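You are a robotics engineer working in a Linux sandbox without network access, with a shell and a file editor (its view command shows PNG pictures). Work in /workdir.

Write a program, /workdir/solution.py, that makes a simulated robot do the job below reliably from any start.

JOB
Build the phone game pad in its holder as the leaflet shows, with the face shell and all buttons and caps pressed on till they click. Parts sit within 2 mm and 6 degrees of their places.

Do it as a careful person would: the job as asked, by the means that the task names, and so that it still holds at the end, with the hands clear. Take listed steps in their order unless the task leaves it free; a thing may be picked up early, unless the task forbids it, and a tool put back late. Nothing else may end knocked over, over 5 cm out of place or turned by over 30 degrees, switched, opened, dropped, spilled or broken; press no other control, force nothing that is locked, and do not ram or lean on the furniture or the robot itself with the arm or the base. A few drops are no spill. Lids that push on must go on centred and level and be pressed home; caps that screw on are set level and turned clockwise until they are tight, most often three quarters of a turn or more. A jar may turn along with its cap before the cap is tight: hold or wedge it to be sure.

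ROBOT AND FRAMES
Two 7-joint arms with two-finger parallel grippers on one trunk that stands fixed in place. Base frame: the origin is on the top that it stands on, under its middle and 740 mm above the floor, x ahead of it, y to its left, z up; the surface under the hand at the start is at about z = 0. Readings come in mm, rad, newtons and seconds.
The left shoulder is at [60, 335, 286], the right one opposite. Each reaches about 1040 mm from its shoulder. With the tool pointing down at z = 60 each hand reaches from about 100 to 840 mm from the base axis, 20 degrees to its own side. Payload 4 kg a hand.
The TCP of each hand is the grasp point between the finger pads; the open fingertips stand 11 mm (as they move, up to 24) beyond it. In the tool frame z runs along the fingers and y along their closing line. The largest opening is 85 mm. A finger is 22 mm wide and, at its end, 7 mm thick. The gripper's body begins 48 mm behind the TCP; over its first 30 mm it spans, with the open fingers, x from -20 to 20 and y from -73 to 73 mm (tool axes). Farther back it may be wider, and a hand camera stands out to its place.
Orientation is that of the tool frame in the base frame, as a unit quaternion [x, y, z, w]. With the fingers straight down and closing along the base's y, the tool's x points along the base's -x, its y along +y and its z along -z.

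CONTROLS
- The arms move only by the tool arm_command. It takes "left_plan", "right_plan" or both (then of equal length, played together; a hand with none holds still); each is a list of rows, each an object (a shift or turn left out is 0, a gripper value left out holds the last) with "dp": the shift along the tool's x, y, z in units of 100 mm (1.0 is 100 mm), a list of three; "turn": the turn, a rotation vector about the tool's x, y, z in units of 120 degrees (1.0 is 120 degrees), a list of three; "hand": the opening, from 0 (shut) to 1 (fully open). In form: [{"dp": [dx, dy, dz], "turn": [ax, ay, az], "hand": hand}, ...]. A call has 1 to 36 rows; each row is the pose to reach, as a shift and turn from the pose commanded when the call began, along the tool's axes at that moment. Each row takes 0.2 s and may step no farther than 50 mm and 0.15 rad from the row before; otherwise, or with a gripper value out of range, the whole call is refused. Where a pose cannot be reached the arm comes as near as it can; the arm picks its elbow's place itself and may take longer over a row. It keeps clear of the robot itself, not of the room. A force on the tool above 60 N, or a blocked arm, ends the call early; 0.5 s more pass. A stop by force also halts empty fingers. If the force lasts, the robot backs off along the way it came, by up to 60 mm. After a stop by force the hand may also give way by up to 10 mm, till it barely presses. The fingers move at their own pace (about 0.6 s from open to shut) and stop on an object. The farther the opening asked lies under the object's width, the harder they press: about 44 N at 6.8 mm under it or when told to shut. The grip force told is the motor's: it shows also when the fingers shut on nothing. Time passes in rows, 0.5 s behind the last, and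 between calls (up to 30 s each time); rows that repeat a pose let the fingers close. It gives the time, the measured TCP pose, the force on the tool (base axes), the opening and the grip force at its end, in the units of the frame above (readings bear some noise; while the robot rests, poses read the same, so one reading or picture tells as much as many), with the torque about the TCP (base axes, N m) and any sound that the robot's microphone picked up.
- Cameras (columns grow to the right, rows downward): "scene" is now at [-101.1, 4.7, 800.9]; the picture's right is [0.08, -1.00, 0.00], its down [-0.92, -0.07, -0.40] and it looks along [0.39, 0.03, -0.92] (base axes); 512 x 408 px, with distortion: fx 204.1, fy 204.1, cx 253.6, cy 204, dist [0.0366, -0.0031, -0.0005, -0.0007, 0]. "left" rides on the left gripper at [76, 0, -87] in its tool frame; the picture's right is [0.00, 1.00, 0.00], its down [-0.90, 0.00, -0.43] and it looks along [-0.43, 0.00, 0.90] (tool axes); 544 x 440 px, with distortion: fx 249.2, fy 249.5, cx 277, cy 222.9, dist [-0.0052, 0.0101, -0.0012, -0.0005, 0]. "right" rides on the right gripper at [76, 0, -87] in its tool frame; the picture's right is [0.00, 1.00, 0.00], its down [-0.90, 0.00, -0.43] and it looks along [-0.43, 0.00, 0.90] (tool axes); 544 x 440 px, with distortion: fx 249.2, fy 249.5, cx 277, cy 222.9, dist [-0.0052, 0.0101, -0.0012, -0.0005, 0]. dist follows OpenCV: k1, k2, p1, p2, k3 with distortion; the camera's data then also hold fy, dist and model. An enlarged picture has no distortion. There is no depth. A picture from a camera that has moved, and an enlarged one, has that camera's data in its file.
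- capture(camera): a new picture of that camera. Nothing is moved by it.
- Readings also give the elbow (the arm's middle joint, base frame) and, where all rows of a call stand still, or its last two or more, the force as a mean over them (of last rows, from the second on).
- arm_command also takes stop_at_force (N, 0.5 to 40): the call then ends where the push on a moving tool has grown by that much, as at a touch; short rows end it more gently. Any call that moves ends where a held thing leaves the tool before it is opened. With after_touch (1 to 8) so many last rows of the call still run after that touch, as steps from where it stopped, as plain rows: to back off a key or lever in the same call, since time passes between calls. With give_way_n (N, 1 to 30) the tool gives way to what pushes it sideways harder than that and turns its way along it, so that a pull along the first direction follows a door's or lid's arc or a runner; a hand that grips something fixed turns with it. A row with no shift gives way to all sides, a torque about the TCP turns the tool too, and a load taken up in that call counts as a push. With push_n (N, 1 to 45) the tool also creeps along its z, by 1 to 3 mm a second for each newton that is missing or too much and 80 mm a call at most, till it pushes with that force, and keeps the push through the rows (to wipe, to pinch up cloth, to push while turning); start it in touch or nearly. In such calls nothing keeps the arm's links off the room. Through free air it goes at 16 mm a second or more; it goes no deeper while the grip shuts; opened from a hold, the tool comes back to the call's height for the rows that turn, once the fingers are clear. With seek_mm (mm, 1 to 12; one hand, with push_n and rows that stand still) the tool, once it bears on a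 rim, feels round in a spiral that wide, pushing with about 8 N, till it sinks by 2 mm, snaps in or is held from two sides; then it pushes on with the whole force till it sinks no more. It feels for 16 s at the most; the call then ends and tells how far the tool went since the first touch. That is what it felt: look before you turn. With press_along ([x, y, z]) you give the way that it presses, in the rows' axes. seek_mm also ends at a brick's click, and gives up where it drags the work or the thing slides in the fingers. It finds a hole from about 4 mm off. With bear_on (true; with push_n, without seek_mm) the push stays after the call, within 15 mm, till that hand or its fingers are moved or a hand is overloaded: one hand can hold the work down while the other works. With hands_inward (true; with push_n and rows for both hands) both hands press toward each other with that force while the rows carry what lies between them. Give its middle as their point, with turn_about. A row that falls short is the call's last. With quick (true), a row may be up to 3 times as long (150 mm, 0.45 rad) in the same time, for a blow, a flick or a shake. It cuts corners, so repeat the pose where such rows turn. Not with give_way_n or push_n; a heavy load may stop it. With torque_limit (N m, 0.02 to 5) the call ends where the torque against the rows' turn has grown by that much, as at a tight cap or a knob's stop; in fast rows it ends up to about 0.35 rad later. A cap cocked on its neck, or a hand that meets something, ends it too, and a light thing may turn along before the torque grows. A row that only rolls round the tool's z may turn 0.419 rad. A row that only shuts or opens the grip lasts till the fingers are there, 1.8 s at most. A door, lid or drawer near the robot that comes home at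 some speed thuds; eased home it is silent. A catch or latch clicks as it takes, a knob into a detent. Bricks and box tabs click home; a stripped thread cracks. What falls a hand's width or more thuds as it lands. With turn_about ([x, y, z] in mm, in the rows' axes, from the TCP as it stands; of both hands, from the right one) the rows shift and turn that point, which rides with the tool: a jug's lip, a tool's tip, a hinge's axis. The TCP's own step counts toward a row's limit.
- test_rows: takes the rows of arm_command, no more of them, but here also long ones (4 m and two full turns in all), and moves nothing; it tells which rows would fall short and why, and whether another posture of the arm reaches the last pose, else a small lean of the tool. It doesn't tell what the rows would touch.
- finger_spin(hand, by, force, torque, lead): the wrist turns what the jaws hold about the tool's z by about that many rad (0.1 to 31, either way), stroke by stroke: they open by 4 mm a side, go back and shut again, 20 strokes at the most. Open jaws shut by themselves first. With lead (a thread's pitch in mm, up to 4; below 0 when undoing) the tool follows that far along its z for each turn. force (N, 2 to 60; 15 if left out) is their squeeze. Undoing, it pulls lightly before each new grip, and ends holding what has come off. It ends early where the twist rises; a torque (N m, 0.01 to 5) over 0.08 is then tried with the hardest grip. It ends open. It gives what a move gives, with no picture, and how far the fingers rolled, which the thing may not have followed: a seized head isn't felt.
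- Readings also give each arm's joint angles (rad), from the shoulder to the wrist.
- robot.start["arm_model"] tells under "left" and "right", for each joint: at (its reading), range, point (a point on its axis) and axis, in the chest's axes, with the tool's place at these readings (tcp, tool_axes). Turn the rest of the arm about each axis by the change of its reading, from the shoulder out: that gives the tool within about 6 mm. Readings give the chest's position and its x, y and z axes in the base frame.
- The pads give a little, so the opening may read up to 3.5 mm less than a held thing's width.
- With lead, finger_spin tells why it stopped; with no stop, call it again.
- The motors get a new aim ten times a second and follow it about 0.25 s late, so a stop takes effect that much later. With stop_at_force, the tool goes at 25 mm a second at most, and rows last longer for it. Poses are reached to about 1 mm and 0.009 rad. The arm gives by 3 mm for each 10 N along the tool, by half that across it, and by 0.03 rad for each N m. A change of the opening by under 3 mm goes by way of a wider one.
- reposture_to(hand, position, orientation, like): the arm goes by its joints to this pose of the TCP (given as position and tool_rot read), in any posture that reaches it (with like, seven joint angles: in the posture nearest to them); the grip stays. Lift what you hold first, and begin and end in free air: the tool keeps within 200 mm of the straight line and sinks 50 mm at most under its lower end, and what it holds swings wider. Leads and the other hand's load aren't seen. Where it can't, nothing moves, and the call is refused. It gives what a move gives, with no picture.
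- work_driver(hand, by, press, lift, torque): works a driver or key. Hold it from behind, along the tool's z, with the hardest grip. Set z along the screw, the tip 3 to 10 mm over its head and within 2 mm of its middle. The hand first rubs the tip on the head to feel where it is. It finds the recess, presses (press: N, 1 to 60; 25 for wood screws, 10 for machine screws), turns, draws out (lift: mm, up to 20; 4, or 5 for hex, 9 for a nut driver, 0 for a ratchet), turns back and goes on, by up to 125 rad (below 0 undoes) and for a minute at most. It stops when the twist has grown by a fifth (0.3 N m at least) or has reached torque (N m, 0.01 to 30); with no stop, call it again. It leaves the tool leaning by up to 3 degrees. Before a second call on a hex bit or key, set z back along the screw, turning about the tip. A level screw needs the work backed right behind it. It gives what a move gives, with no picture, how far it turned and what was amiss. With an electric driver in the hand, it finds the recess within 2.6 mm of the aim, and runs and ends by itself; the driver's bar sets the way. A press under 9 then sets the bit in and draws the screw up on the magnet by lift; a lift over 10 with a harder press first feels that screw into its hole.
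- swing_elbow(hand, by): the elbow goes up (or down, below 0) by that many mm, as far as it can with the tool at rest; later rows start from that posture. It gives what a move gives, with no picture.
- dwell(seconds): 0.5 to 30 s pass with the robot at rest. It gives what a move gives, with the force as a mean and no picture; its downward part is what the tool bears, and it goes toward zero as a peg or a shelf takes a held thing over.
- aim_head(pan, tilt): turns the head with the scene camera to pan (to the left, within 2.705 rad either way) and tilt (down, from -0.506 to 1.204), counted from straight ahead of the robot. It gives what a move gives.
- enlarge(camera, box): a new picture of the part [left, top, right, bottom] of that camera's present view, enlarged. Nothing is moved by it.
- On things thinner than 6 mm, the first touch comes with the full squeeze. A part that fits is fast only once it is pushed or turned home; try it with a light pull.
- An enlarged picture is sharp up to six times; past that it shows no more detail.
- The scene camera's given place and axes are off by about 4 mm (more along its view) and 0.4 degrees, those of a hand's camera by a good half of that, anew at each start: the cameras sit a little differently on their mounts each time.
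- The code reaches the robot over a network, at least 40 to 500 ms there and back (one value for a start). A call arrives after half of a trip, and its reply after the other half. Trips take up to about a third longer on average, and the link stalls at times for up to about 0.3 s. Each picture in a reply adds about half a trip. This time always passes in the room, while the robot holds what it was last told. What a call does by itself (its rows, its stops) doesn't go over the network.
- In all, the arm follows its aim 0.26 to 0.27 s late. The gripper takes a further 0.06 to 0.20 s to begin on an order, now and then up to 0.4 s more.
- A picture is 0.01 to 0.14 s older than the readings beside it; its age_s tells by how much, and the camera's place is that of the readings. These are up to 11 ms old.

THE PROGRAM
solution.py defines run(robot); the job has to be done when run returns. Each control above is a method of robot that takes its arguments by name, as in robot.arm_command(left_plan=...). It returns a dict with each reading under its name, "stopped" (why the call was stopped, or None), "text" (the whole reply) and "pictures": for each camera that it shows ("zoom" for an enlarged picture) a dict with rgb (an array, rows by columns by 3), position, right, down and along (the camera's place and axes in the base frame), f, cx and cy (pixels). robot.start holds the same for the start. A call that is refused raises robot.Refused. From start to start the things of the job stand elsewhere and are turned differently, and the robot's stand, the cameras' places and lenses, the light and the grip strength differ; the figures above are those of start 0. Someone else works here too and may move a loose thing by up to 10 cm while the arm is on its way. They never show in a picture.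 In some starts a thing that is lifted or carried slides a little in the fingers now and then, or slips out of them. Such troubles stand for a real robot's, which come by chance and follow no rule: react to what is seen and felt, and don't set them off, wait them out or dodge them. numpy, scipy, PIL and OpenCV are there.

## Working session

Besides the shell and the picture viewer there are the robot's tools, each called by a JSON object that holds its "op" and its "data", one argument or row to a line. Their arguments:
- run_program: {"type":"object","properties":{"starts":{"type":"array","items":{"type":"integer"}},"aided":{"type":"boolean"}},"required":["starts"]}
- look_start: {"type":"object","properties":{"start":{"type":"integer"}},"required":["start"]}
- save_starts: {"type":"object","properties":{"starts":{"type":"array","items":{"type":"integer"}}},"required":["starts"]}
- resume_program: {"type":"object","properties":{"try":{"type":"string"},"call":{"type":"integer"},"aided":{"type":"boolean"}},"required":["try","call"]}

Start 0 reads:
clock: 0.0
left_position: [429.6, 164.0, 333.7]
left_tool_rot: [0.0, 1.0, 0.0, 0.0]
left_ft_force: [0.5, 0.7, -0.6]
left_wrist_torque: [-0.01, -0.03, 0.03]
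left_grip_width: 85.3
left_finger_force: 0.1
left_joint angles: [-0.08, 0.295, -0.679, 1.492, 0.187, 1.419, 2.536]
left_elbow: [177.2, 344.9, 693.2]
right_position: [502.8, -207.0, 244.4]
right_tool_rot: [0.0, 1.0, 0.0, 0.001]
right_ft_force: [0.1, 0.0, -0.1]
right_wrist_torque: [-0.03, 0.01, -0.01]
right_grip_width: 85.3
right_finger_force: 0.0
right_joint angles: [-0.278, 0.56, -0.883, 1.524, 0.445, 1.269, 2.478]
right_elbow: [269.0, -396.7, 645.8]
chest position: [0.1, 0.0, 285.7]
chest axes: [[1.0, 0.0004, 0.0], [-0.0004, 1.0, 0.0], [0.0, 0.0, 1.0]]
head pan, tilt: [0.08, 1.164]
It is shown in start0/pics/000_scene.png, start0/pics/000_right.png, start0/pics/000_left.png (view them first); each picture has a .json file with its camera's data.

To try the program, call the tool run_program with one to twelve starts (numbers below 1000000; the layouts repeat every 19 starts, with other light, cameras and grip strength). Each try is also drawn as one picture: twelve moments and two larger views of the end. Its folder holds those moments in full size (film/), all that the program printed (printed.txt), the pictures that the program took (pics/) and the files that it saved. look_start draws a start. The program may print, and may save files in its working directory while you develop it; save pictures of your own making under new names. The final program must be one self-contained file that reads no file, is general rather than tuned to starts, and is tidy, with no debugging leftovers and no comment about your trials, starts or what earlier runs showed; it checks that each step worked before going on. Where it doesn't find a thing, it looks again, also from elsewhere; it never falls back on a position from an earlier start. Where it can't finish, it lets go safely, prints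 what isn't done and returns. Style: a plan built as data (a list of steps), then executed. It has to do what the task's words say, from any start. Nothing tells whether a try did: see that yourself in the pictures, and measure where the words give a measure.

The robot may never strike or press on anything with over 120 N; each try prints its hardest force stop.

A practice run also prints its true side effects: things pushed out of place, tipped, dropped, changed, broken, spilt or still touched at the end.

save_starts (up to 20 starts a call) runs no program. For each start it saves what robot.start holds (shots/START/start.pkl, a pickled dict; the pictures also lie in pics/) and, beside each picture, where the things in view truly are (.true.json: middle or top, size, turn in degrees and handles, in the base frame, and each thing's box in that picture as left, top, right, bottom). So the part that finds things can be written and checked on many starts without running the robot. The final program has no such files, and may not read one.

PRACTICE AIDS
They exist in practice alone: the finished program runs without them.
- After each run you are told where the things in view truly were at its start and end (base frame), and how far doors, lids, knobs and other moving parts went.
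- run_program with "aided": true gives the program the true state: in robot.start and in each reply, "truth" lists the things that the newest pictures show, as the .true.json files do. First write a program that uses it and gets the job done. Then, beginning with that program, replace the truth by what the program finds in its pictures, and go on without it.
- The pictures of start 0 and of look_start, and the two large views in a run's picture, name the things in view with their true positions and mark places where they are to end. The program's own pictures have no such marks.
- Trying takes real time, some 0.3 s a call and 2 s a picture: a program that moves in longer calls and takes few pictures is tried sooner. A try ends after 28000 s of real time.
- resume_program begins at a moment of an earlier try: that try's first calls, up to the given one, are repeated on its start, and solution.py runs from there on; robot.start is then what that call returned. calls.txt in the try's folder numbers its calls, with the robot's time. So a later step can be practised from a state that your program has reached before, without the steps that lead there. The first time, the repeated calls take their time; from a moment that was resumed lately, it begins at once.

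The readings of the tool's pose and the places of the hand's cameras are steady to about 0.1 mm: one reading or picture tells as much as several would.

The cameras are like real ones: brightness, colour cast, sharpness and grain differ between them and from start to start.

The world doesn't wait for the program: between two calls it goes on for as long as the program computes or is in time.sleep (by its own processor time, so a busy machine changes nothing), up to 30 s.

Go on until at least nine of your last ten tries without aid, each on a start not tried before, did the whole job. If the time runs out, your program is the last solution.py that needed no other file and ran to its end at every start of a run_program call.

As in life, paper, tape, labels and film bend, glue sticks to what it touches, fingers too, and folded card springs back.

```bash
cd /workdir; ls -laR . | head -60; nproc; free -g; python3 -c "import cv2, numpy, scipy; print(cv2.__version__, numpy.__version__, scipy.__version__)"; pip list 2>/dev/null
```

```text
.:
total 16
drwxr-xr-x  4 agent agent 4096 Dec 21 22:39 .
drwxr-xr-x 22 root  root  4096 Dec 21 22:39 ..
drwxr-xr-x  2 agent agent 4096 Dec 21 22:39 pics
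drwxr-xr-x  3 agent agent 4096 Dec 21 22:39 start0

./pics:
total 8
drwxr-xr-x 2 agent agent 4096 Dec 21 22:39 .
drwxr-xr-x 4 agent agent 4096 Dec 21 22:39 ..

./start0:
total 12
drwxr-xr-x 3 agent agent 4096 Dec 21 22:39 .
drwxr-xr-x 4 agent agent 4096 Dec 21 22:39 ..
drwxr-xr-x 2 agent agent 4096 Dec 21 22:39 pics

./start0/pics:
total 836
drwxr-xr-x 2 agent agent   4096 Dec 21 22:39 .
drwxr-xr-x 3 agent agent   4096 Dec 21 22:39 ..
-rw-r--r-- 1 agent agent    271 Jan  1  1970 000_left.json
-rw-r--r-- 1 agent agent 294836 Jan  1  1970 000_left.png
-rw-r--r-- 1 agent agent    273 Jan  1  1970 000_right.json
-rw-r--r-- 1 agent agent 286491 Jan  1  1970 000_right.png
-rw-r--r-- 1 agent agent    273 Jan  1  1970 000_scene.json
-rw-r--r-- 1 agent agent 250245 Jan  1  1970 000_scene.png
2
               total        used        free      shared  buff/cache   available
Mem:               3           0           3           0           0           3
Swap:              0           0           0
4.12.0 2.3.5 1.16.1
```

View /workdir/start0/pics/000_scene.png

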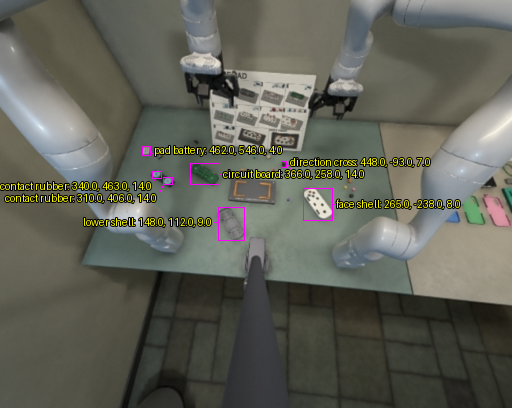

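View /workdir/start0/pics/000_right.png

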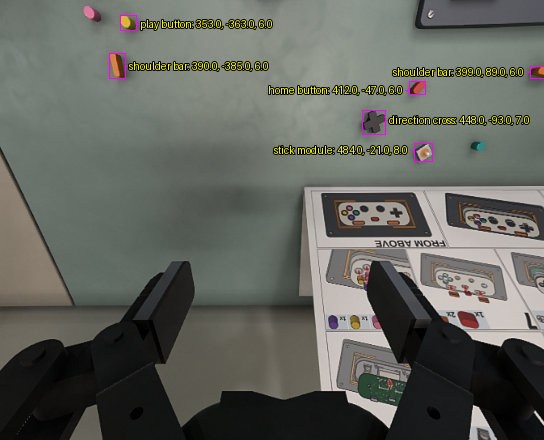

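View /workdir/start0/pics/000_left.png

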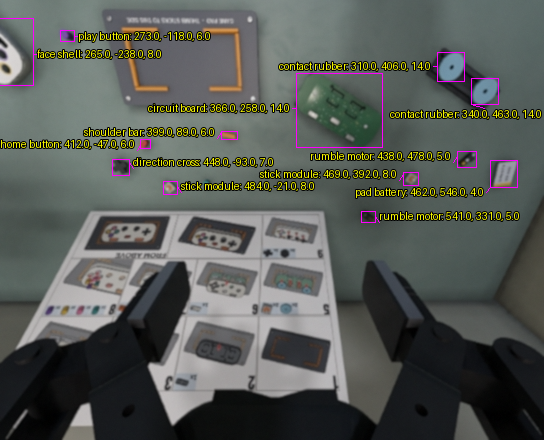

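{"op": "save_starts", "data": {
  "starts": [0,1,2,3,4,5,6,7,8,9,10,11,12,13,14,15,16,17,18]
}}

```text
shots/0: start.pkl, pics/000_scene.true.json, pics/000_right.true.json, pics/000_left.true.json
shots/1: start.pkl, pics/000_scene.true.json, pics/000_right.true.json, pics/000_left.true.json
shots/2: start.pkl, pics/000_scene.true.json, pics/000_right.true.json, pics/000_left.true.json
shots/3: start.pkl, pics/000_scene.true.json, pics/000_right.true.json, pics/000_left.true.json
shots/4: start.pkl, pics/000_scene.true.json, pics/000_right.true.json, pics/000_left.true.json
shots/5: start.pkl, pics/000_scene.true.json, pics/000_right.true.json, pics/000_left.true.json
shots/6: start.pkl, pics/000_scene.true.json, pics/000_right.true.json, pics/000_left.true.json
shots/7: start.pkl, pics/000_scene.true.json, pics/000_right.true.json, pics/000_left.true.json
shots/8: start.pkl, pics/000_scene.true.json, pics/000_right.true.json, pics/000_left.true.json
shots/9: start.pkl, pics/000_scene.true.json, pics/000_right.true.json, pics/000_left.true.json
shots/10: start.pkl, pics/000_scene.true.json, pics/000_right.true.json, pics/000_left.true.json
shots/11: start.pkl, pics/000_scene.true.json, pics/000_right.true.json, pics/000_left.true.json
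shots/12: start.pkl, pics/000_scene.true.json, pics/000_right.true.json, pics/000_left.true.json
shots/13: start.pkl, pics/000_scene.true.json, pics/000_right.true.json, pics/000_left.true.json
shots/14: start.pkl, pics/000_scene.true.json, pics/000_right.true.json, pics/000_left.true.json
shots/15: start.pkl, pics/000_scene.true.json, pics/000_right.true.json, pics/000_left.true.json
shots/16: start.pkl, pics/000_scene.true.json, pics/000_right.true.json, pics/000_left.true.json
shots/17: start.pkl, pics/000_scene.true.json, pics/000_right.true.json, pics/000_left.true.json
shots/18: start.pkl, pics/000_scene.true.json, pics/000_right.true.json, pics/000_left.true.json
```

```bash
cd /workdir; cat start0/pics/*.json; ls shots/0 shots/0/pics; cat shots/0/pics/*scene*.true.json
```

```text
{"position": [354.7, 164.1, 421.4], "right": [-0.0018, 1.0, 0.0001], "down": [0.9028, 0.0015, 0.4302], "along": [0.4302, 0.001, -0.9028], "f": 249.2, "cx": 277.0, "cy": 222.9, "fy": 249.5, "dist": [-0.0052, 0.0101, -0.0012, -0.0005, 0], "model": "radial", "age_s": 0.051}{"position": [427.1, -206.2, 332.0], "right": [-0.0014, 1.0, 0.0007], "down": [0.9022, 0.0008, 0.4314], "along": [0.4314, 0.0012, -0.9022], "f": 249.2, "cx": 277.0, "cy": 222.9, "fy": 249.5, "dist": [-0.0052, 0.0101, -0.0012, -0.0005, 0], "model": "radial", "age_s": 0.024}{"position": [-101.1, 4.7, 800.9], "right": [0.0802, -0.9968, 0.0], "down": [-0.9153, -0.0736, -0.396], "along": [0.3947, 0.0317, -0.9183], "f": 204.1, "cx": 253.6, "cy": 204.0, "fy": 204.1, "dist": [0.0366, -0.0031, -0.0005, -0.0007, 0], "model": "radial", "age_s": 0.034}shots/0:
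pics
start.pkl

shots/0/pics:
000_left.json
000_left.png
000_left.true.json
000_right.json
000_right.png
000_right.true.json
000_scene.json
000_scene.png
000_scene.true.json
{"time_s": 0.0, "things": [{"name": "lower shell", "centre": [148.0, 112.0, 9.0], "size": [140.0, 60.0, 18.0], "yaw": -144.0, "tilt": 0, "foot_top_z": [0.0, 18.0], "box": [218, 207, 244, 240]}, {"name": "pad battery", "centre": [462.0, 546.0, 4.0], "size": [42.0, 28.0, 8.0], "yaw": -172.0, "tilt": 0, "foot_top_z": [0.0, 9.0], "box": [142, 146, 150, 155]}, {"name": "circuit board", "centre": [366.0, 258.0, 14.0], "size": [135.0, 55.0, 7.0], "yaw": -119.0, "tilt": 0, "foot_top_z": [11.0, 18.0], "box": [190, 163, 219, 184]}, {"name": "rumble motor", "centre": [541.0, 331.0, 5.0], "size": [12.0, 24.0, 10.0], "yaw": -36.0, "tilt": 0, "foot_top_z": [0.0, 10.0]}, {"name": "stick module", "centre": [484.0, -21.0, 8.0], "size": [16.0, 16.0, 16.0], "yaw": -55.0, "tilt": 0, "foot_top_z": [0.0, 16.0]}, {"name": "contact rubber", "centre": [340.0, 463.0, 14.0], "size": [33.0, 33.0, 5.0], "yaw": -118.0, "tilt": 0, "foot_top_z": [11.0, 16.0], "box": [152, 171, 161, 178]}, {"name": "rumble motor", "centre": [438.0, 478.0, 5.0], "size": [12.0, 24.0, 10.0], "yaw": -131.0, "tilt": 0, "foot_top_z": [0.0, 10.0]}, {"name": "stick module", "centre": [469.0, 392.0, 8.0], "size": [16.0, 16.0, 16.0], "yaw": -26.0, "tilt": 0, "foot_top_z": [0.0, 16.0]}, {"name": "contact rubber", "centre": [310.0, 406.0, 14.0], "size": [33.0, 33.0, 5.0], "yaw": -118.0, "tilt": 0, "foot_top_z": [11.0, 16.0], "box": [163, 177, 172, 184]}, {"name": "face shell", "centre": [265.0, -238.0, 8.0], "size": [140.0, 60.0, 16.0], "yaw": 34.0, "tilt": 0, "foot_top_z": [0.0, 16.0], "box": [303, 188, 332, 220]}, {"name": "shoulder bar", "centre": [399.0, 89.0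, 6.0], "size": [22.0, 6.0, 12.0], "yaw": 78.0, "tilt": 0, "foot_top_z": [0.0, 12.0]}, {"name": "shoulder bar", "centre": [390.0, -385.0, 6.0], "size": [22.0, 6.0, 12.0], "yaw": -3.0, "tilt": 0, "foot_top_z": [0.0, 12.0]}, {"name": "direction cross", "centre": [448.0, -93.0, 7.0], "size": [25.0, 25.0, 15.0], "yaw": -157.0, "tilt": 0, "foot_top_z": [0.0, 15.0], "box": [281, 161, 286, 167]}, {"name": "home button", "centre": [412.0, -47.0, 6.0], "size": [14.0, 8.0, 11.0], "yaw": 139.0, "tilt": 0, "foot_top_z": [0.0, 11.0]}, {"name": "play button", "centre": [273.0, -118.0, 6.0], "size": [10.0, 10.0, 12.0], "yaw": 44.0, "tilt": 0, "foot_top_z": [0.0, 12.0]}, {"name": "play button", "centre": [353.0, -363.0, 6.0], "size": [10.0, 10.0, 12.0], "yaw": -5.0, "tilt": 0, "foot_top_z": [0.0, 12.0]}]}
```

```bash
cd /workdir; cat > solution.py <<'EOF'
import numpy as np, pickle
from PIL import Image
def run(robot):
    s = robot.start
    for k,v in s.items():
        if k!='pictures': print(k, v)
    print([m for m in dir(robot) if not m.startswith('_')])
    r = robot.enlarge(camera='scene', box=[200,62,328,164])
    print(r['text'])
    print({k:v for k,v in r['pictures']['zoom'].items() if k!='rgb'}, r['pictures']['zoom']['rgb'].shape)
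    r = robot.enlarge(camera='scene', box=[210,150,300,222])
    # move arms aside
    r = robot.arm_command(left_plan=[{'dp':[0,0.4*i,0]} for i in range(1,5)], right_plan=[{'dp':[0,-0.4*i,0]} for i in range(1,5)])
    print(r['text'], r.keys(), r['pictures'].keys())
    r = robot.enlarge(camera='scene', box=[200,62,328,164])
    for b in ([205,65,265,113],[260,65,320,113],[205,105,265,153],[255,105,315,153]):
        r = robot.enlarge(camera='scene', box=b)
        print({k:v for k,v in r['pictures']['zoom'].items() if k!='rgb'}, r['pictures']['zoom']['rgb'].shape)
EOF
```

```text
(no output)
```

{"op": "run_program", "data": {
  "starts": [0],
  "aided": true
}}

```text
start 0: the program ran to its end; ended at 3 s after 8 calls; force stops 0; side effects: none; picture: runs/002_start0/film.png
truly, at the start (base frame, mm): lower shell middle [148.0, 112.0, 9.0], turned -144.0 degrees; pad battery middle [462.0, 546.0, 4.0], turned -172.0 degrees; circuit board middle [366.0, 258.0, 14.0], turned -119.0 degrees; rumble motor middle [541.0, 331.0, 5.0], turned -36.0 degrees; stick module middle [484.0, -21.0, 8.0], turned -55.0 degrees; contact rubber middle [340.0, 463.0, 14.0], turned -118.0 degrees; rumble motor middle [438.0, 478.0, 5.0], turned -131.0 degrees; stick module middle [469.0, 392.0, 8.0], turned -26.0 degrees; contact rubber middle [310.0, 406.0, 14.0], turned -118.0 degrees; face shell middle [265.0, -238.0, 8.0], turned 34.0 degrees; shoulder bar middle [399.0, 89.0, 6.0], turned 78.0 degrees; shoulder bar middle [390.0, -385.0, 6.0], turned -3.0 degrees; direction cross middle [448.0, -93.0, 7.0], turned -157.0 degrees; home button middle [412.0, -47.0, 6.0], turned 139.0 degrees; play button middle [273.0, -118.0, 6.0], turned 44.0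 degrees; play button middle [353.0, -363.0, 6.0], turned -5.0 degrees
truly, at the end (base frame, mm): lower shell middle [148.0, 112.0, 9.0], turned -144.0 degrees; pad battery middle [462.0, 546.0, 4.0], turned -172.0 degrees; circuit board middle [366.0, 258.0, 14.0], turned -119.0 degrees; rumble motor middle [541.0, 331.0, 5.0], turned -36.0 degrees; stick module middle [484.0, -21.0, 8.0], turned -55.0 degrees; contact rubber middle [340.0, 463.0, 14.0], turned -118.0 degrees; rumble motor middle [438.0, 478.0, 5.0], turned -131.0 degrees; stick module middle [469.0, 392.0, 8.0], turned -26.0 degrees; contact rubber middle [310.0, 406.0, 14.0], turned -118.0 degrees; face shell middle [265.0, -238.0, 8.0], turned 34.0 degrees; shoulder bar middle [399.0, 89.0, 6.0], turned 78.0 degrees; shoulder bar middle [390.0, -385.0, 6.0], turned -3.0 degrees; direction cross middle [448.0, -93.0, 7.0], turned -157.0 degrees; home button middle [412.0, -47.0, 6.0], turned 139.0 degrees; play button middle [273.0, -118.0, 6.0], turned 44.0 degrees; play button middle [353.0, -363.0, 6.0], turned -5.0 degrees
y([ 0.3947,  0.0316, -0.9183]), 'f': 820.8, 'cx': 214.5, 'cy': 565.2, 'age_s': 0.055} (410, 512, 3)
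clock: 1.9
left_position: [428.5, 323.3, 333.3]
left_tool_rot: [0.0, 1.0, -0.001, 0.0]
left_ft_force: [0.1, 0.4, -0.2]
left_wrist_torque: [-0.02, -0.02, 0.01]
left_grip_width: 85.3
left_finger_force: 0.0
left_joint angles: [-0.468, 0.183, -0.581, 1.602, 0.101, 1.386, 3.016]
left_elbow: [121.4, 369.5, 699.0]
right_position: [501.6, -368.8, 243.1]
right_tool_rot: [0.0, 1.0, 0.002, 0.001]
right_ft_force: [-0.5, -0.3, 0.3]
right_wrist_torque: [-0.01, -0.02, 0.01]
right_grip_width: 85.3
right_finger_force: 0.0
right_joint angles: [-0.672, 0.532, -0.906, 1.581, 0.433, 1.243, 2.833]
right_elbow: [220.9, -466.4, 648.0]
left joints allow a turn about the tool's z of: [0.0, -6.109]
right joints allow a turn about the tool's z of: [6.283, -0.873]
chest position: [0.1, 0.0, 285.7]
chest axes: [[1.0, 0.0, 0.0], [0.0, 1.0, 0.0], [0.0, 0.0, 1.0]]
head pan, tilt: [0.08, 1.164] dict_keys(['stopped', 'text', 'clock', 'left_position', 'left_tool_rot', 'left_ft_force', 'left_wrist_torque', 'left_grip_width', 'left_finger_force', 'left_joint angles', 'left_elbow', 'right_position', 'right_tool_rot', 'right_ft_force', 'right_wrist_torque', 'right_grip_width', 'right_finger_force', 'right_joint angles', 'right_elbow', "left joints allow a turn about the tool's z of", "right joints allow a turn about the tool's z of", 'chest position', 'chest axes', 'head pan, tilt', 'truth', 'pictures']) dict_keys([])
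{'position': array([-101.2,    4.7,  800.9]), 'right': array([ 0.0798, -0.9968,  0.    ]), 'down': array([-0.9153, -0.0733, -0.396 ]), 'along': array([ 0.3947,  0.0316, -0.9183]), 'f': 1758.6, 'cx': 414.1, 'cy': 1181.4, 'age_s': 0.041} (410, 512, 3)
{'position': array([-101.1,    4.8,  800.9]), 'right': array([ 0.0798, -0.9968,  0.    ]), 'down': array([-0.9153, -0.0733, -0.396 ]), 'along': array([ 0.3947,  0.0316, -0.9183]), 'f': 1761.0, 'cx': -55.1, 'cy': 1182.7, 'age_s': 0.045} (410, 512, 3)
{'position': array([-101.1,    4.8,  800.9]), 'right': array([ 0.0798, -0.9968,  0.    ]), 'down': array([-0.9153, -0.0733, -0.396 ]), 'along': array([ 0.3947,  0.0316, -0.9183]), 'f': 1749.5, 'cx': 414.5, 'cy': 842.4, 'age_s': 0.026} (410, 512, 3)
{'position': array([-101.1,    4.8,  800.9]), 'right': array([ 0.0798, -0.9968,  0.    ]), 'down': array([-0.9153, -0.0733, -0.396 ]), 'along': array([ 0.3947,  0.0316, -0.9183]), 'f': 1749.5, 'cx': -12.1, 'cy': 842.4, 'age_s': 0.053} (410, 512, 3)
```

```bash
cd /workdir; ls -R runs/002_start0; head -c 7000 runs/002_start0/printed.txt
```

```text
runs/002_start0:
calls.txt
film
film.png
pics
printed.txt
solution.py

runs/002_start0/film:
00_0s.png
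01_0s.png
02_0s.png
03_0s.png
04_0s.png
05_0s.png
06_3s.png
07_3s.png
08_3s.png
09_3s.png
10_3s.png
11_3s.png

runs/002_start0/pics:
000_left.json
000_left.png
000_right.json
000_right.png
000_scene.json
000_scene.png
001_zoom.json
001_zoom.png
002_zoom.json
002_zoom.png
004_zoom.json
004_zoom.png
005_zoom.json
005_zoom.png
006_zoom.json
006_zoom.png
007_zoom.json
007_zoom.png
008_zoom.json
008_zoom.png
stopped None
text clock: 0.0
left_position: [429.6, 164.0, 333.7]
left_tool_rot: [0.0, 1.0, 0.0, 0.0]
left_ft_force: [0.5, 0.7, -0.6]
left_wrist_torque: [-0.01, -0.03, 0.03]
left_grip_width: 85.3
left_finger_force: 0.1
left_joint angles: [-0.08, 0.295, -0.679, 1.492, 0.187, 1.419, 2.536]
left_elbow: [177.2, 344.9, 693.2]
right_position: [502.8, -207.0, 244.4]
right_tool_rot: [0.0, 1.0, 0.0, 0.001]
right_ft_force: [0.1, 0.0, -0.1]
right_wrist_torque: [-0.03, 0.01, -0.01]
right_grip_width: 85.3
right_finger_force: 0.0
right_joint angles: [-0.278, 0.56, -0.883, 1.524, 0.445, 1.269, 2.478]
right_elbow: [269.0, -396.7, 645.8]
chest position: [0.1, 0.0, 285.7]
chest axes: [[1.0, 0.0004, 0.0], [-0.0004, 1.0, 0.0], [0.0, 0.0, 1.0]]
head pan, tilt: [0.08, 1.164]
clock 0.0
left_position [429.6, 164.0, 333.7]
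left_tool_rot [0.0, 1.0, 0.0, 0.0]
left_ft_force [0.5, 0.7, -0.6]
left_wrist_torque [-0.01, -0.03, 0.03]
left_grip_width 85.3
left_finger_force 0.1
left_joint angles [-0.08, 0.295, -0.679, 1.492, 0.187, 1.419, 2.536]
left_elbow [177.2, 344.9, 693.2]
right_position [502.8, -207.0, 244.4]
right_tool_rot [0.0, 1.0, 0.0, 0.001]
right_ft_force [0.1, 0.0, -0.1]
right_wrist_torque [-0.03, 0.01, -0.01]
right_grip_width 85.3
right_finger_force 0.0
right_joint angles [-0.278, 0.56, -0.883, 1.524, 0.445, 1.269, 2.478]
right_elbow [269.0, -396.7, 645.8]
chest position [0.1, 0.0, 285.7]
chest axes [[1.0, 0.0004, 0.0], [-0.0004, 1.0, 0.0], [0.0, 0.0, 1.0]]
head pan, tilt [0.08, 1.164]
truth [{'name': 'lower shell', 'centre': [148.0, 112.0, 9.0], 'size': [140.0, 60.0, 18.0], 'yaw': -144.0, 'tilt': 0, 'foot_top_z': [0.0, 18.0]}, {'name': 'pad battery', 'centre': [462.0, 546.0, 4.0], 'size': [42.0, 28.0, 8.0], 'yaw': -172.0, 'tilt': 0, 'foot_top_z': [0.0, 9.0]}, {'name': 'circuit board', 'centre': [366.0, 258.0, 14.0], 'size': [135.0, 55.0, 7.0], 'yaw': -119.0, 'tilt': 0, 'foot_top_z': [11.0, 18.0]}, {'name': 'rumble motor', 'centre': [541.0, 331.0, 5.0], 'size': [12.0, 24.0, 10.0], 'yaw': -36.0, 'tilt': 0, 'foot_top_z': [0.0, 10.0]}, {'name': 'stick module', 'centre': [484.0, -21.0, 8.0], 'size': [16.0, 16.0, 16.0], 'yaw': -55.0, 'tilt': 0, 'foot_top_z': [0.0, 16.0]}, {'name': 'contact rubber', 'centre': [340.0, 463.0, 14.0], 'size': [33.0, 33.0, 5.0], 'yaw': -118.0, 'tilt': 0, 'foot_top_z': [11.0, 16.0]}, {'name': 'rumble motor', 'centre': [438.0, 478.0, 5.0], 'size': [12.0, 24.0, 10.0], 'yaw': -131.0, 'tilt': 0, 'foot_top_z': [0.0, 10.0]}, {'name': 'stick module', 'centre': [469.0, 392.0, 8.0], 'size': [16.0, 16.0, 16.0], 'yaw': -26.0, 'tilt': 0, 'foot_top_z': [0.0, 16.0]}, {'name': 'contact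 rubber', 'centre': [310.0, 406.0, 14.0], 'size': [33.0, 33.0, 5.0], 'yaw': -118.0, 'tilt': 0, 'foot_top_z': [11.0, 16.0]}, {'name': 'face shell', 'centre': [265.0, -238.0, 8.0], 'size': [140.0, 60.0, 16.0], 'yaw': 34.0, 'tilt': 0, 'foot_top_z': [0.0, 16.0]}, {'name': 'shoulder bar', 'centre': [399.0, 89.0, 6.0], 'size': [22.0, 6.0, 12.0], 'yaw': 78.0, 'tilt': 0, 'foot_top_z': [0.0, 12.0]}, {'name': 'shoulder bar', 'centre': [390.0, -385.0, 6.0], 'size': [22.0, 6.0, 12.0], 'yaw': -3.0, 'tilt': 0, 'foot_top_z': [0.0, 12.0]}, {'name': 'direction cross', 'centre': [448.0, -93.0, 7.0], 'size': [25.0, 25.0, 15.0], 'yaw': -157.0, 'tilt': 0, 'foot_top_z': [0.0, 15.0]}, {'name': 'home button', 'centre': [412.0, -47.0, 6.0], 'size': [14.0, 8.0, 11.0], 'yaw': 139.0, 'tilt': 0, 'foot_top_z': [0.0, 11.0]}, {'name': 'play button', 'centre': [273.0, -118.0, 6.0], 'size': [10.0, 10.0, 12.0], 'yaw': 44.0, 'tilt': 0, 'foot_top_z': [0.0, 12.0]}, {'name': 'play button', 'centre': [353.0, -363.0, 6.0], 'size': [10.0, 10.0, 12.0], 'yaw': -5.0, 'tilt': 0, 'foot_top_z': [0.0, 12.0]}]
arm_model {'left': {'at': [-0.07976, 0.29548, -0.67876, 1.49226, 0.18605, 1.4193, 2.53544], 'range': [[-3.05433, 3.05433], [-2.19911, 2.19911], [-3.05433, 3.05433], [0.03491, 2.53073], [-3.05433, 3.05433], [-2.04204, 2.04204], [-3.05433, 3.05433]], 'point': [[60.0, 330.0, -128.3], [59.6, 335.4, 0.0], [120.1, 346.6, 201.3], [177.8, 346.2, 403.7], [343.7, 223.7, 373.5], [429.7, 163.9, 357.5], [429.6, 163.7, 190.0]], 'axis': [[0.0, 0.0, -1.0], [-0.0797, 0.9968, 0.0], [0.2903, 0.0232, 0.9567], [0.5367, 0.8238, -0.1828], [0.8127, -0.5629, -0.1508], [0.5694, 0.8221, 0.0], [0.0001, -0.0001, -1.0]], 'slides': [False, False, False, False, False, False, False], 'tcp': [429.6, 163.7, 48.0], 'tool_axes': [[-1.0, -0.0004, -0.0001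], [-0.0004, 1.0, -0.0001], [0.0001, -0.0001, -1.0]]}, 'right': {'at': [-0.27716, 0.56043, -0.88279, 1.52315, 0.44454, 1.26816, 2.47767], 'range': [[-3.05433, 3.05433], [-2.19911, 2.19911], [-3.05433, 3.05433], [0.03491, 2.53073], [-3.05433, 3.05433], [-2.04204, 2.04204], [-3.05433, 3.05433]], 'point': [[60.0, -330.0, -128.3], [58.5, -335.2, 0.0], [164.3, -371.9, 178.2], [269.0, -397.4, 359.1], [422.9, -269.8, 299.8], [502.5, -207.3, 268.4], [502.5, -207.1, 100.9]], 'axis': [[0.0, 0.0, 1.0], [0.2735, 0.9619, 0.0], [-0.5112, 0.1454, -0.847], [-0.4556, 0.7898, 0.4106], [-0.7522, -0.5883, 0.2968], [-0.616, 0.7877, -0.0001], [-0.0011, -0.0007, 1.0]], 'slides': [False, False, False, False, False, False, False], 'tcp': [502.7, -207.0, -41.1], 'tool_axes': [[-1.0, 0.0002, -0.0011], [0.0002, 1.0, 0.0007], [0.0011, 0.0007, -1.0]]}}
['Refused', 'start']
4.02 times; it has an f, cx and cy of its own
{'position': array([-101.1,    4.8,  800.9]), 'right': array([ 0.0798, -0.9968,  0.    ]), 'down': array([-0.9153, -0.0732, -0.396 ]), 'along': array([ 0.3947,  0.0316, -0.9183]), 'f': 820.8, 'cx': 214.5, 'cy': 565.2, 'age_s': 0.055} (410, 512, 3)
clock: 1.9
left_position: [428.5, 323.3, 333.3]
left_tool_rot: [0.0, 1.0, -0.001, 0.0]
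left_ft_force: [0.1, 0.4, -0.2]
left_wrist_torque: [-0.02, -0.02, 0.01]
left_grip_width: 85.3
left_finger_force: 0.0
left_joint angles: [-0.468, 0.183, -0.581, 1.602, 0.101, 1.386, 3.016]
left_elbow: [121.4, 369.5, 699.0]
right_position: [501.6, -368.8, 243.1]
right_tool_rot: [0.0, 1.0, 0.002, 0.001]
right_ft_force: [-0.5, -0.3, 0.3]
right_wrist_torque: [-0.01, -0.02, 0.01]
right_grip_width: 85.3
right_finger_force: 0.0
right_joint angles: [-0.672, 0.532, -0.906, 1.581, 0.433, 1.243, 2.833]
right_elbow: [220.9, -466.4, 648.0]
left joints allow a turn about the tool's z of: [0.0, -6.109]
right joints allow a turn about the tool's z of: [6.283, -0.873]
chest position: [0.1, 0.0, 285.7]
chest axes: [[1.0, 0.0, 0.0], [0.0, 1.0, 0.0], [0.0, 0.0, 1.0]]
head pan, tilt: [0.08, 1.164] dict_keys(['stopped', 'text', 'clock', 'left_position', 'left_tool_rot', 'left_ft_force', 'left_wrist_torque', 'left_grip_width', 'left_finger_force', 'left_joint angles', 'left_elbow', 'right_position', 'right_tool_rot', 'right_ft_force', 'right_wrist_torque', 'right_grip_width', 'right_finger_force', 'right_joint angles', 'right_elbow', "left joints allow a turn about the tool's z of", "right joints allow a turn about the tool's z of", 'chest position', 'chest axes', 'head pan, tilt', 'truth', 'pictures']) dict_keys([])
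{'position': array([-101.2
```

```bash
cd /workdir; mkdir -p tmp; cat > mont.py <<'EOF'
import sys
from PIL import Image
def mont(files, out, cols=2, scale=1.0):
    ims=[Image.open(f).convert('RGB') for f in files]
    ims=[i.resize((int(i.width*scale),int(i.height*scale)),Image.LANCZOS) for i in ims]
    w=max(i.width for i in ims); h=max(i.height for i in ims)
    rows=(len(ims)+cols-1)//cols
    M=Image.new('RGB',(w*cols,h*rows))
    for k,i in enumerate(ims): M.paste(i,((k%cols)*w,(k//cols)*h))
    M.save(out)
if __name__=='__main__':
    mont(sys.argv[4:], sys.argv[1], int(sys.argv[2]), float(sys.argv[3]))
EOF
P=runs/002_start0/pics; python3 mont.py tmp/a.png 2 1.5 $P/005_zoom.png $P/006_zoom.png $P/007_zoom.png $P/008_zoom.png; python3 mont.py tmp/b.png 2 1.5 $P/004_zoom.png $P/002_zoom.png
```

```text
(no output)
```

View /workdir/tmp/a.png

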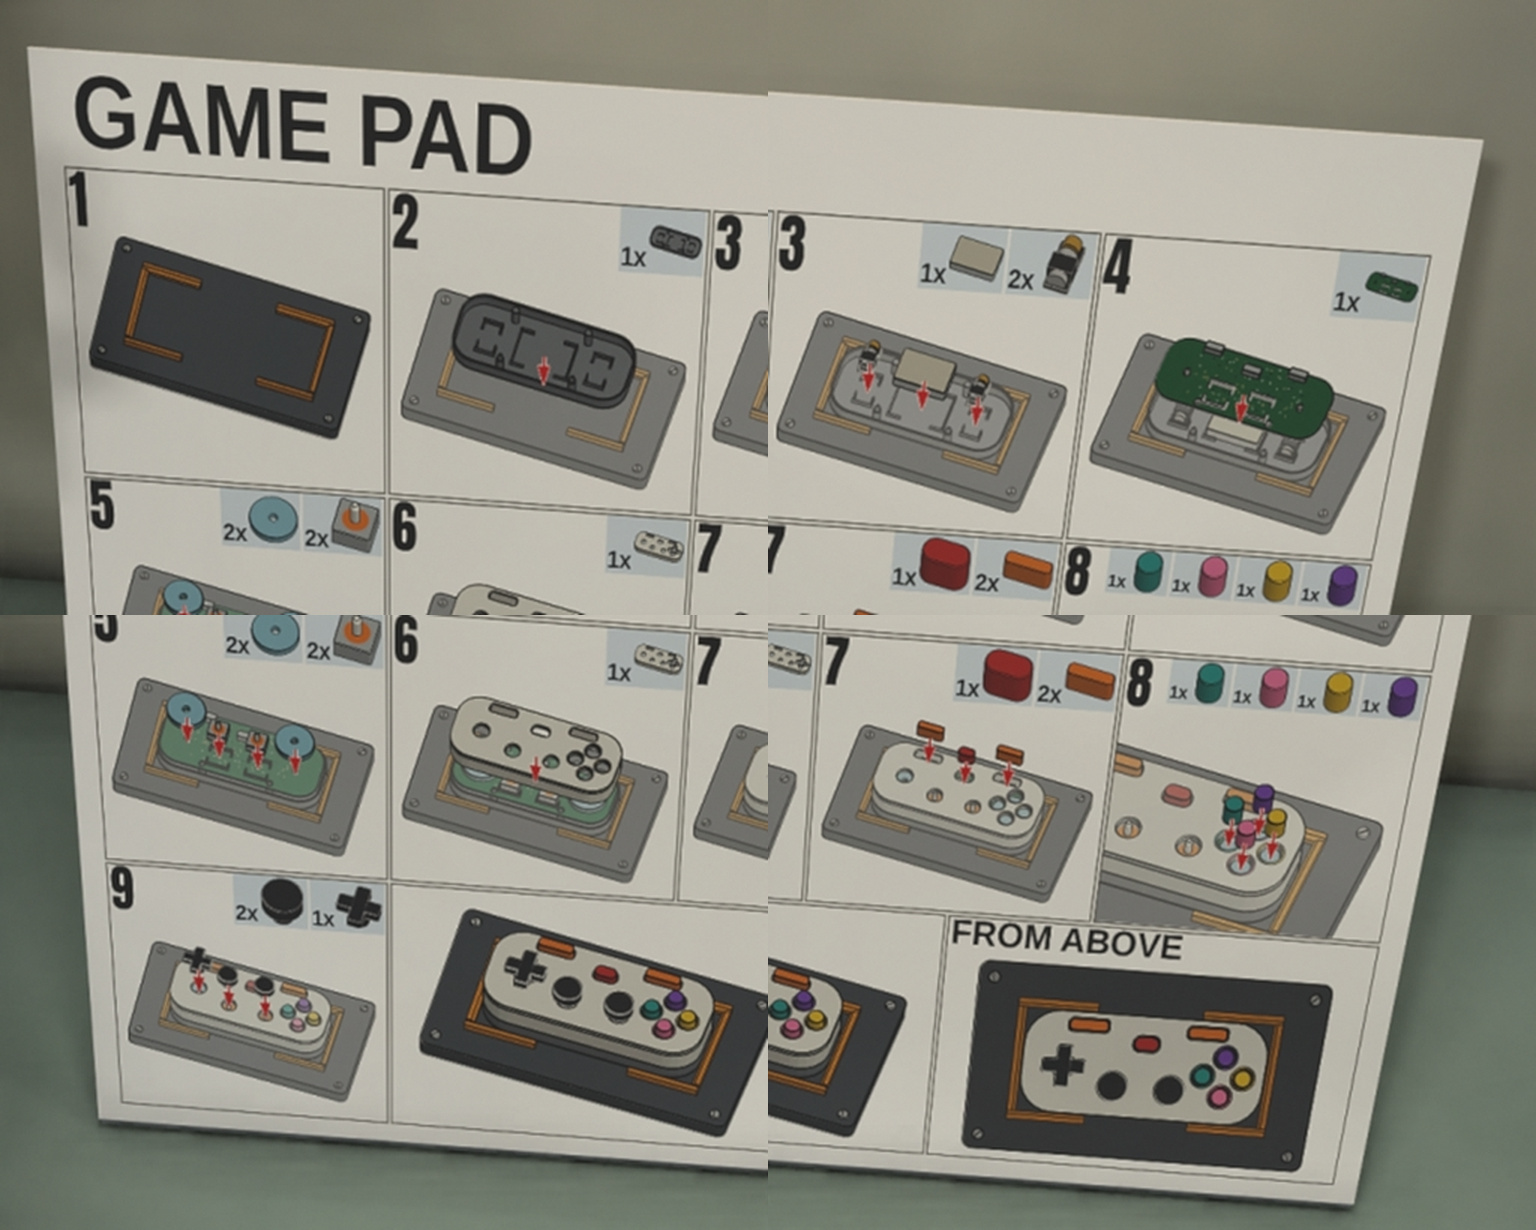

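View /workdir/tmp/b.png

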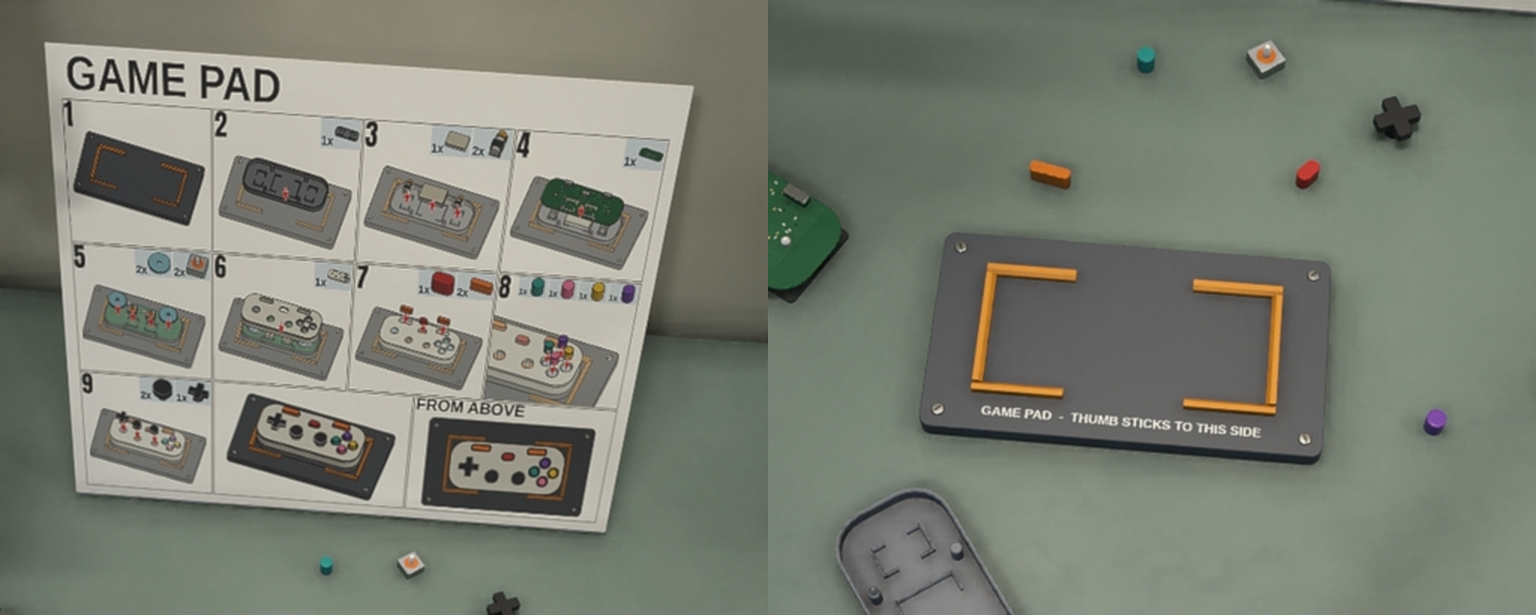

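```bash
cd /workdir; python3 - <<'EOF'
from PIL import Image
import json,glob
ims=[Image.open(f'shots/{i}/pics/000_scene.png').convert('RGB').crop((40,40,480,320)) for i in range(19)]
M=Image.new('RGB',(440*4,280*5))
for k,i in enumerate(ims): M.paste(i,((k%4)*440,(k//4)*280))
M.save('tmp/a.png')
import pickle
for i in range(19):
    s=pickle.load(open(f'shots/{i}/start.pkl','rb'))
    print(i,s['left_position'],s['right_position'],s['head pan, tilt'],s['chest position'],s['pictures']['scene']['position'],s['pictures']['scene']['f'],s['pictures']['left']['f'],s['pictures']['right']['f'],s['pictures']['left']['rgb'].shape, s['pictures']['scene']['rgb'].shape)
EOF
```

```text
0 [429.6, 164.0, 333.7] [502.8, -207.0, 244.4] [0.08, 1.164] [0.1, 0.0, 285.7] [-101.1    4.7  800.9] 204.1 249.2 249.2 (440, 544, 3) (408, 512, 3)
1 [368.2, 275.0, 330.6] [452.6, -80.2, 294.6] [0.105, 1.105] [-0.0, -0.1, 285.8] [-97.    6.6 804.5] 242.0 249.2 249.2 (440, 544, 3) (408, 512, 3)
2 [514.8, 544.2, 254.7] [375.4, -22.7, 258.0] [0.185, 1.077] [-0.1, -0.0, 285.9] [-95.9  11.9 806.3] 228.7 249.2 249.2 (440, 544, 3) (408, 512, 3)
3 [479.6, 255.5, 314.1] [450.7, -90.6, 263.4] [-0.108, 1.164] [0.0, 0.0, 285.8] [-101.3   -6.3  800.9] 226.5 249.2 249.2 (440, 544, 3) (408, 512, 3)
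4 [543.0, 22.3, 340.4] [551.4, -447.6, 252.5] [-0.234, 1.133] [-0.1, 0.1, 285.9] [-100.3  -14.3  802.8] 248.5 249.2 249.2 (440, 544, 3) (408, 512, 3)
5 [483.4, 248.9, 259.5] [433.3, -155.0, 265.2] [-0.003, 1.087] [0.1, -0.1, 285.7] [-9.540e+01 -3.000e-01  8.057e+02] 229.1 249.2 249.2 (440, 544, 3) (408, 512, 3)
6 [477.8, 258.8, 285.8] [424.0, -178.3, 313.0] [-0.054, 1.079] [-0.0, -0.1, 285.8] [-94.9  -3.6 806.3] 192.6 249.2 249.2 (440, 544, 3) (408, 512, 3)
7 [480.9, 496.8, 278.7] [370.9, 63.2, 286.8] [0.201, 1.082] [0.0, -0.1, 285.7] [-96.4  12.9 805.9] 246.6 249.2 249.2 (440, 544, 3) (408, 512, 3)
8 [485.4, 352.9, 329.4] [438.1, -139.9, 264.9] [0.086, 1.108] [-0.1, 0.2, 285.6] [-97.2   5.3 804.3] 189.8 249.2 249.2 (440, 544, 3) (408, 512, 3)
9 [543.0, -13.4, 282.1] [410.5, -565.3, 298.8] [-0.3, 1.063] [-0.1, -0.1, 285.7] [-96.7 -19.6 807.3] 234.8 249.2 249.2 (440, 544, 3) (408, 512, 3)
10 [441.4, 438.7, 302.0] [455.6, -62.1, 283.5] [0.009, 1.148] [0.0, 0.0, 285.7] [-9.980e+01  5.000e-01  8.019e+02] 221.0 249.2 249.2 (440, 544, 3) (408, 512, 3)
11 [471.9, 442.7, 270.4] [376.1, -10.0, 244.6] [0.218, 1.133] [0.0, -0.1, 285.8] [-100.1   13.2  802.8] 255.6 249.2 249.2 (440, 544, 3) (408, 512, 3)
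12 [424.6, 176.1, 287.7] [412.1, -204.2, 335.0] [0.01, 1.201] [0.1, 0.0, 285.9] [-1.037e+02  5.000e-01  7.988e+02] 212.6 249.2 249.2 (440, 544, 3) (408, 512, 3)
13 [417.6, 420.0, 284.5] [376.1, -11.5, 343.4] [0.082, 1.087] [0.1, -0.0, 285.7] [-95.7   5.3 805.6] 262.0 249.2 249.2 (440, 544, 3) (408, 512, 3)
14 [447.6, 106.2, 289.9] [444.5, -313.1, 291.1] [-0.003, 1.147] [0.2, 0.1, 285.7] [-9.97e+01 -3.00e-01  8.02e+02] 197.1 249.2 249.2 (440, 544, 3) (408, 512, 3)
15 [451.0, 302.6, 250.7] [450.2, -93.7, 291.6] [-0.014, 1.059] [-0.2, 0.1, 285.6] [-93.6  -0.9 807.5] 262.3 249.2 249.2 (440, 544, 3) (408, 512, 3)
16 [382.2, 474.9, 304.7] [375.6, 17.9, 266.4] [0.445, 1.159] [-0.0, -0.0, 286.0] [-106.4   25.5  801.2] 236.2 249.2 249.2 (440, 544, 3) (408, 512, 3)
17 [420.1, 345.3, 334.7] [452.5, -82.3, 318.4] [0.038, 1.152] [0.0, 0.0, 285.8] [-100.1    2.3  801.7] 205.8 249.2 249.2 (440, 544, 3) (408, 512, 3)
18 [541.9, 495.8, 251.4] [456.0, -59.1, 250.6] [0.131, 1.087] [0.1, 0.0, 285.7] [-96.    8.3 805.6] 253.4 249.2 249.2 (440, 544, 3) (408, 512, 3)
```

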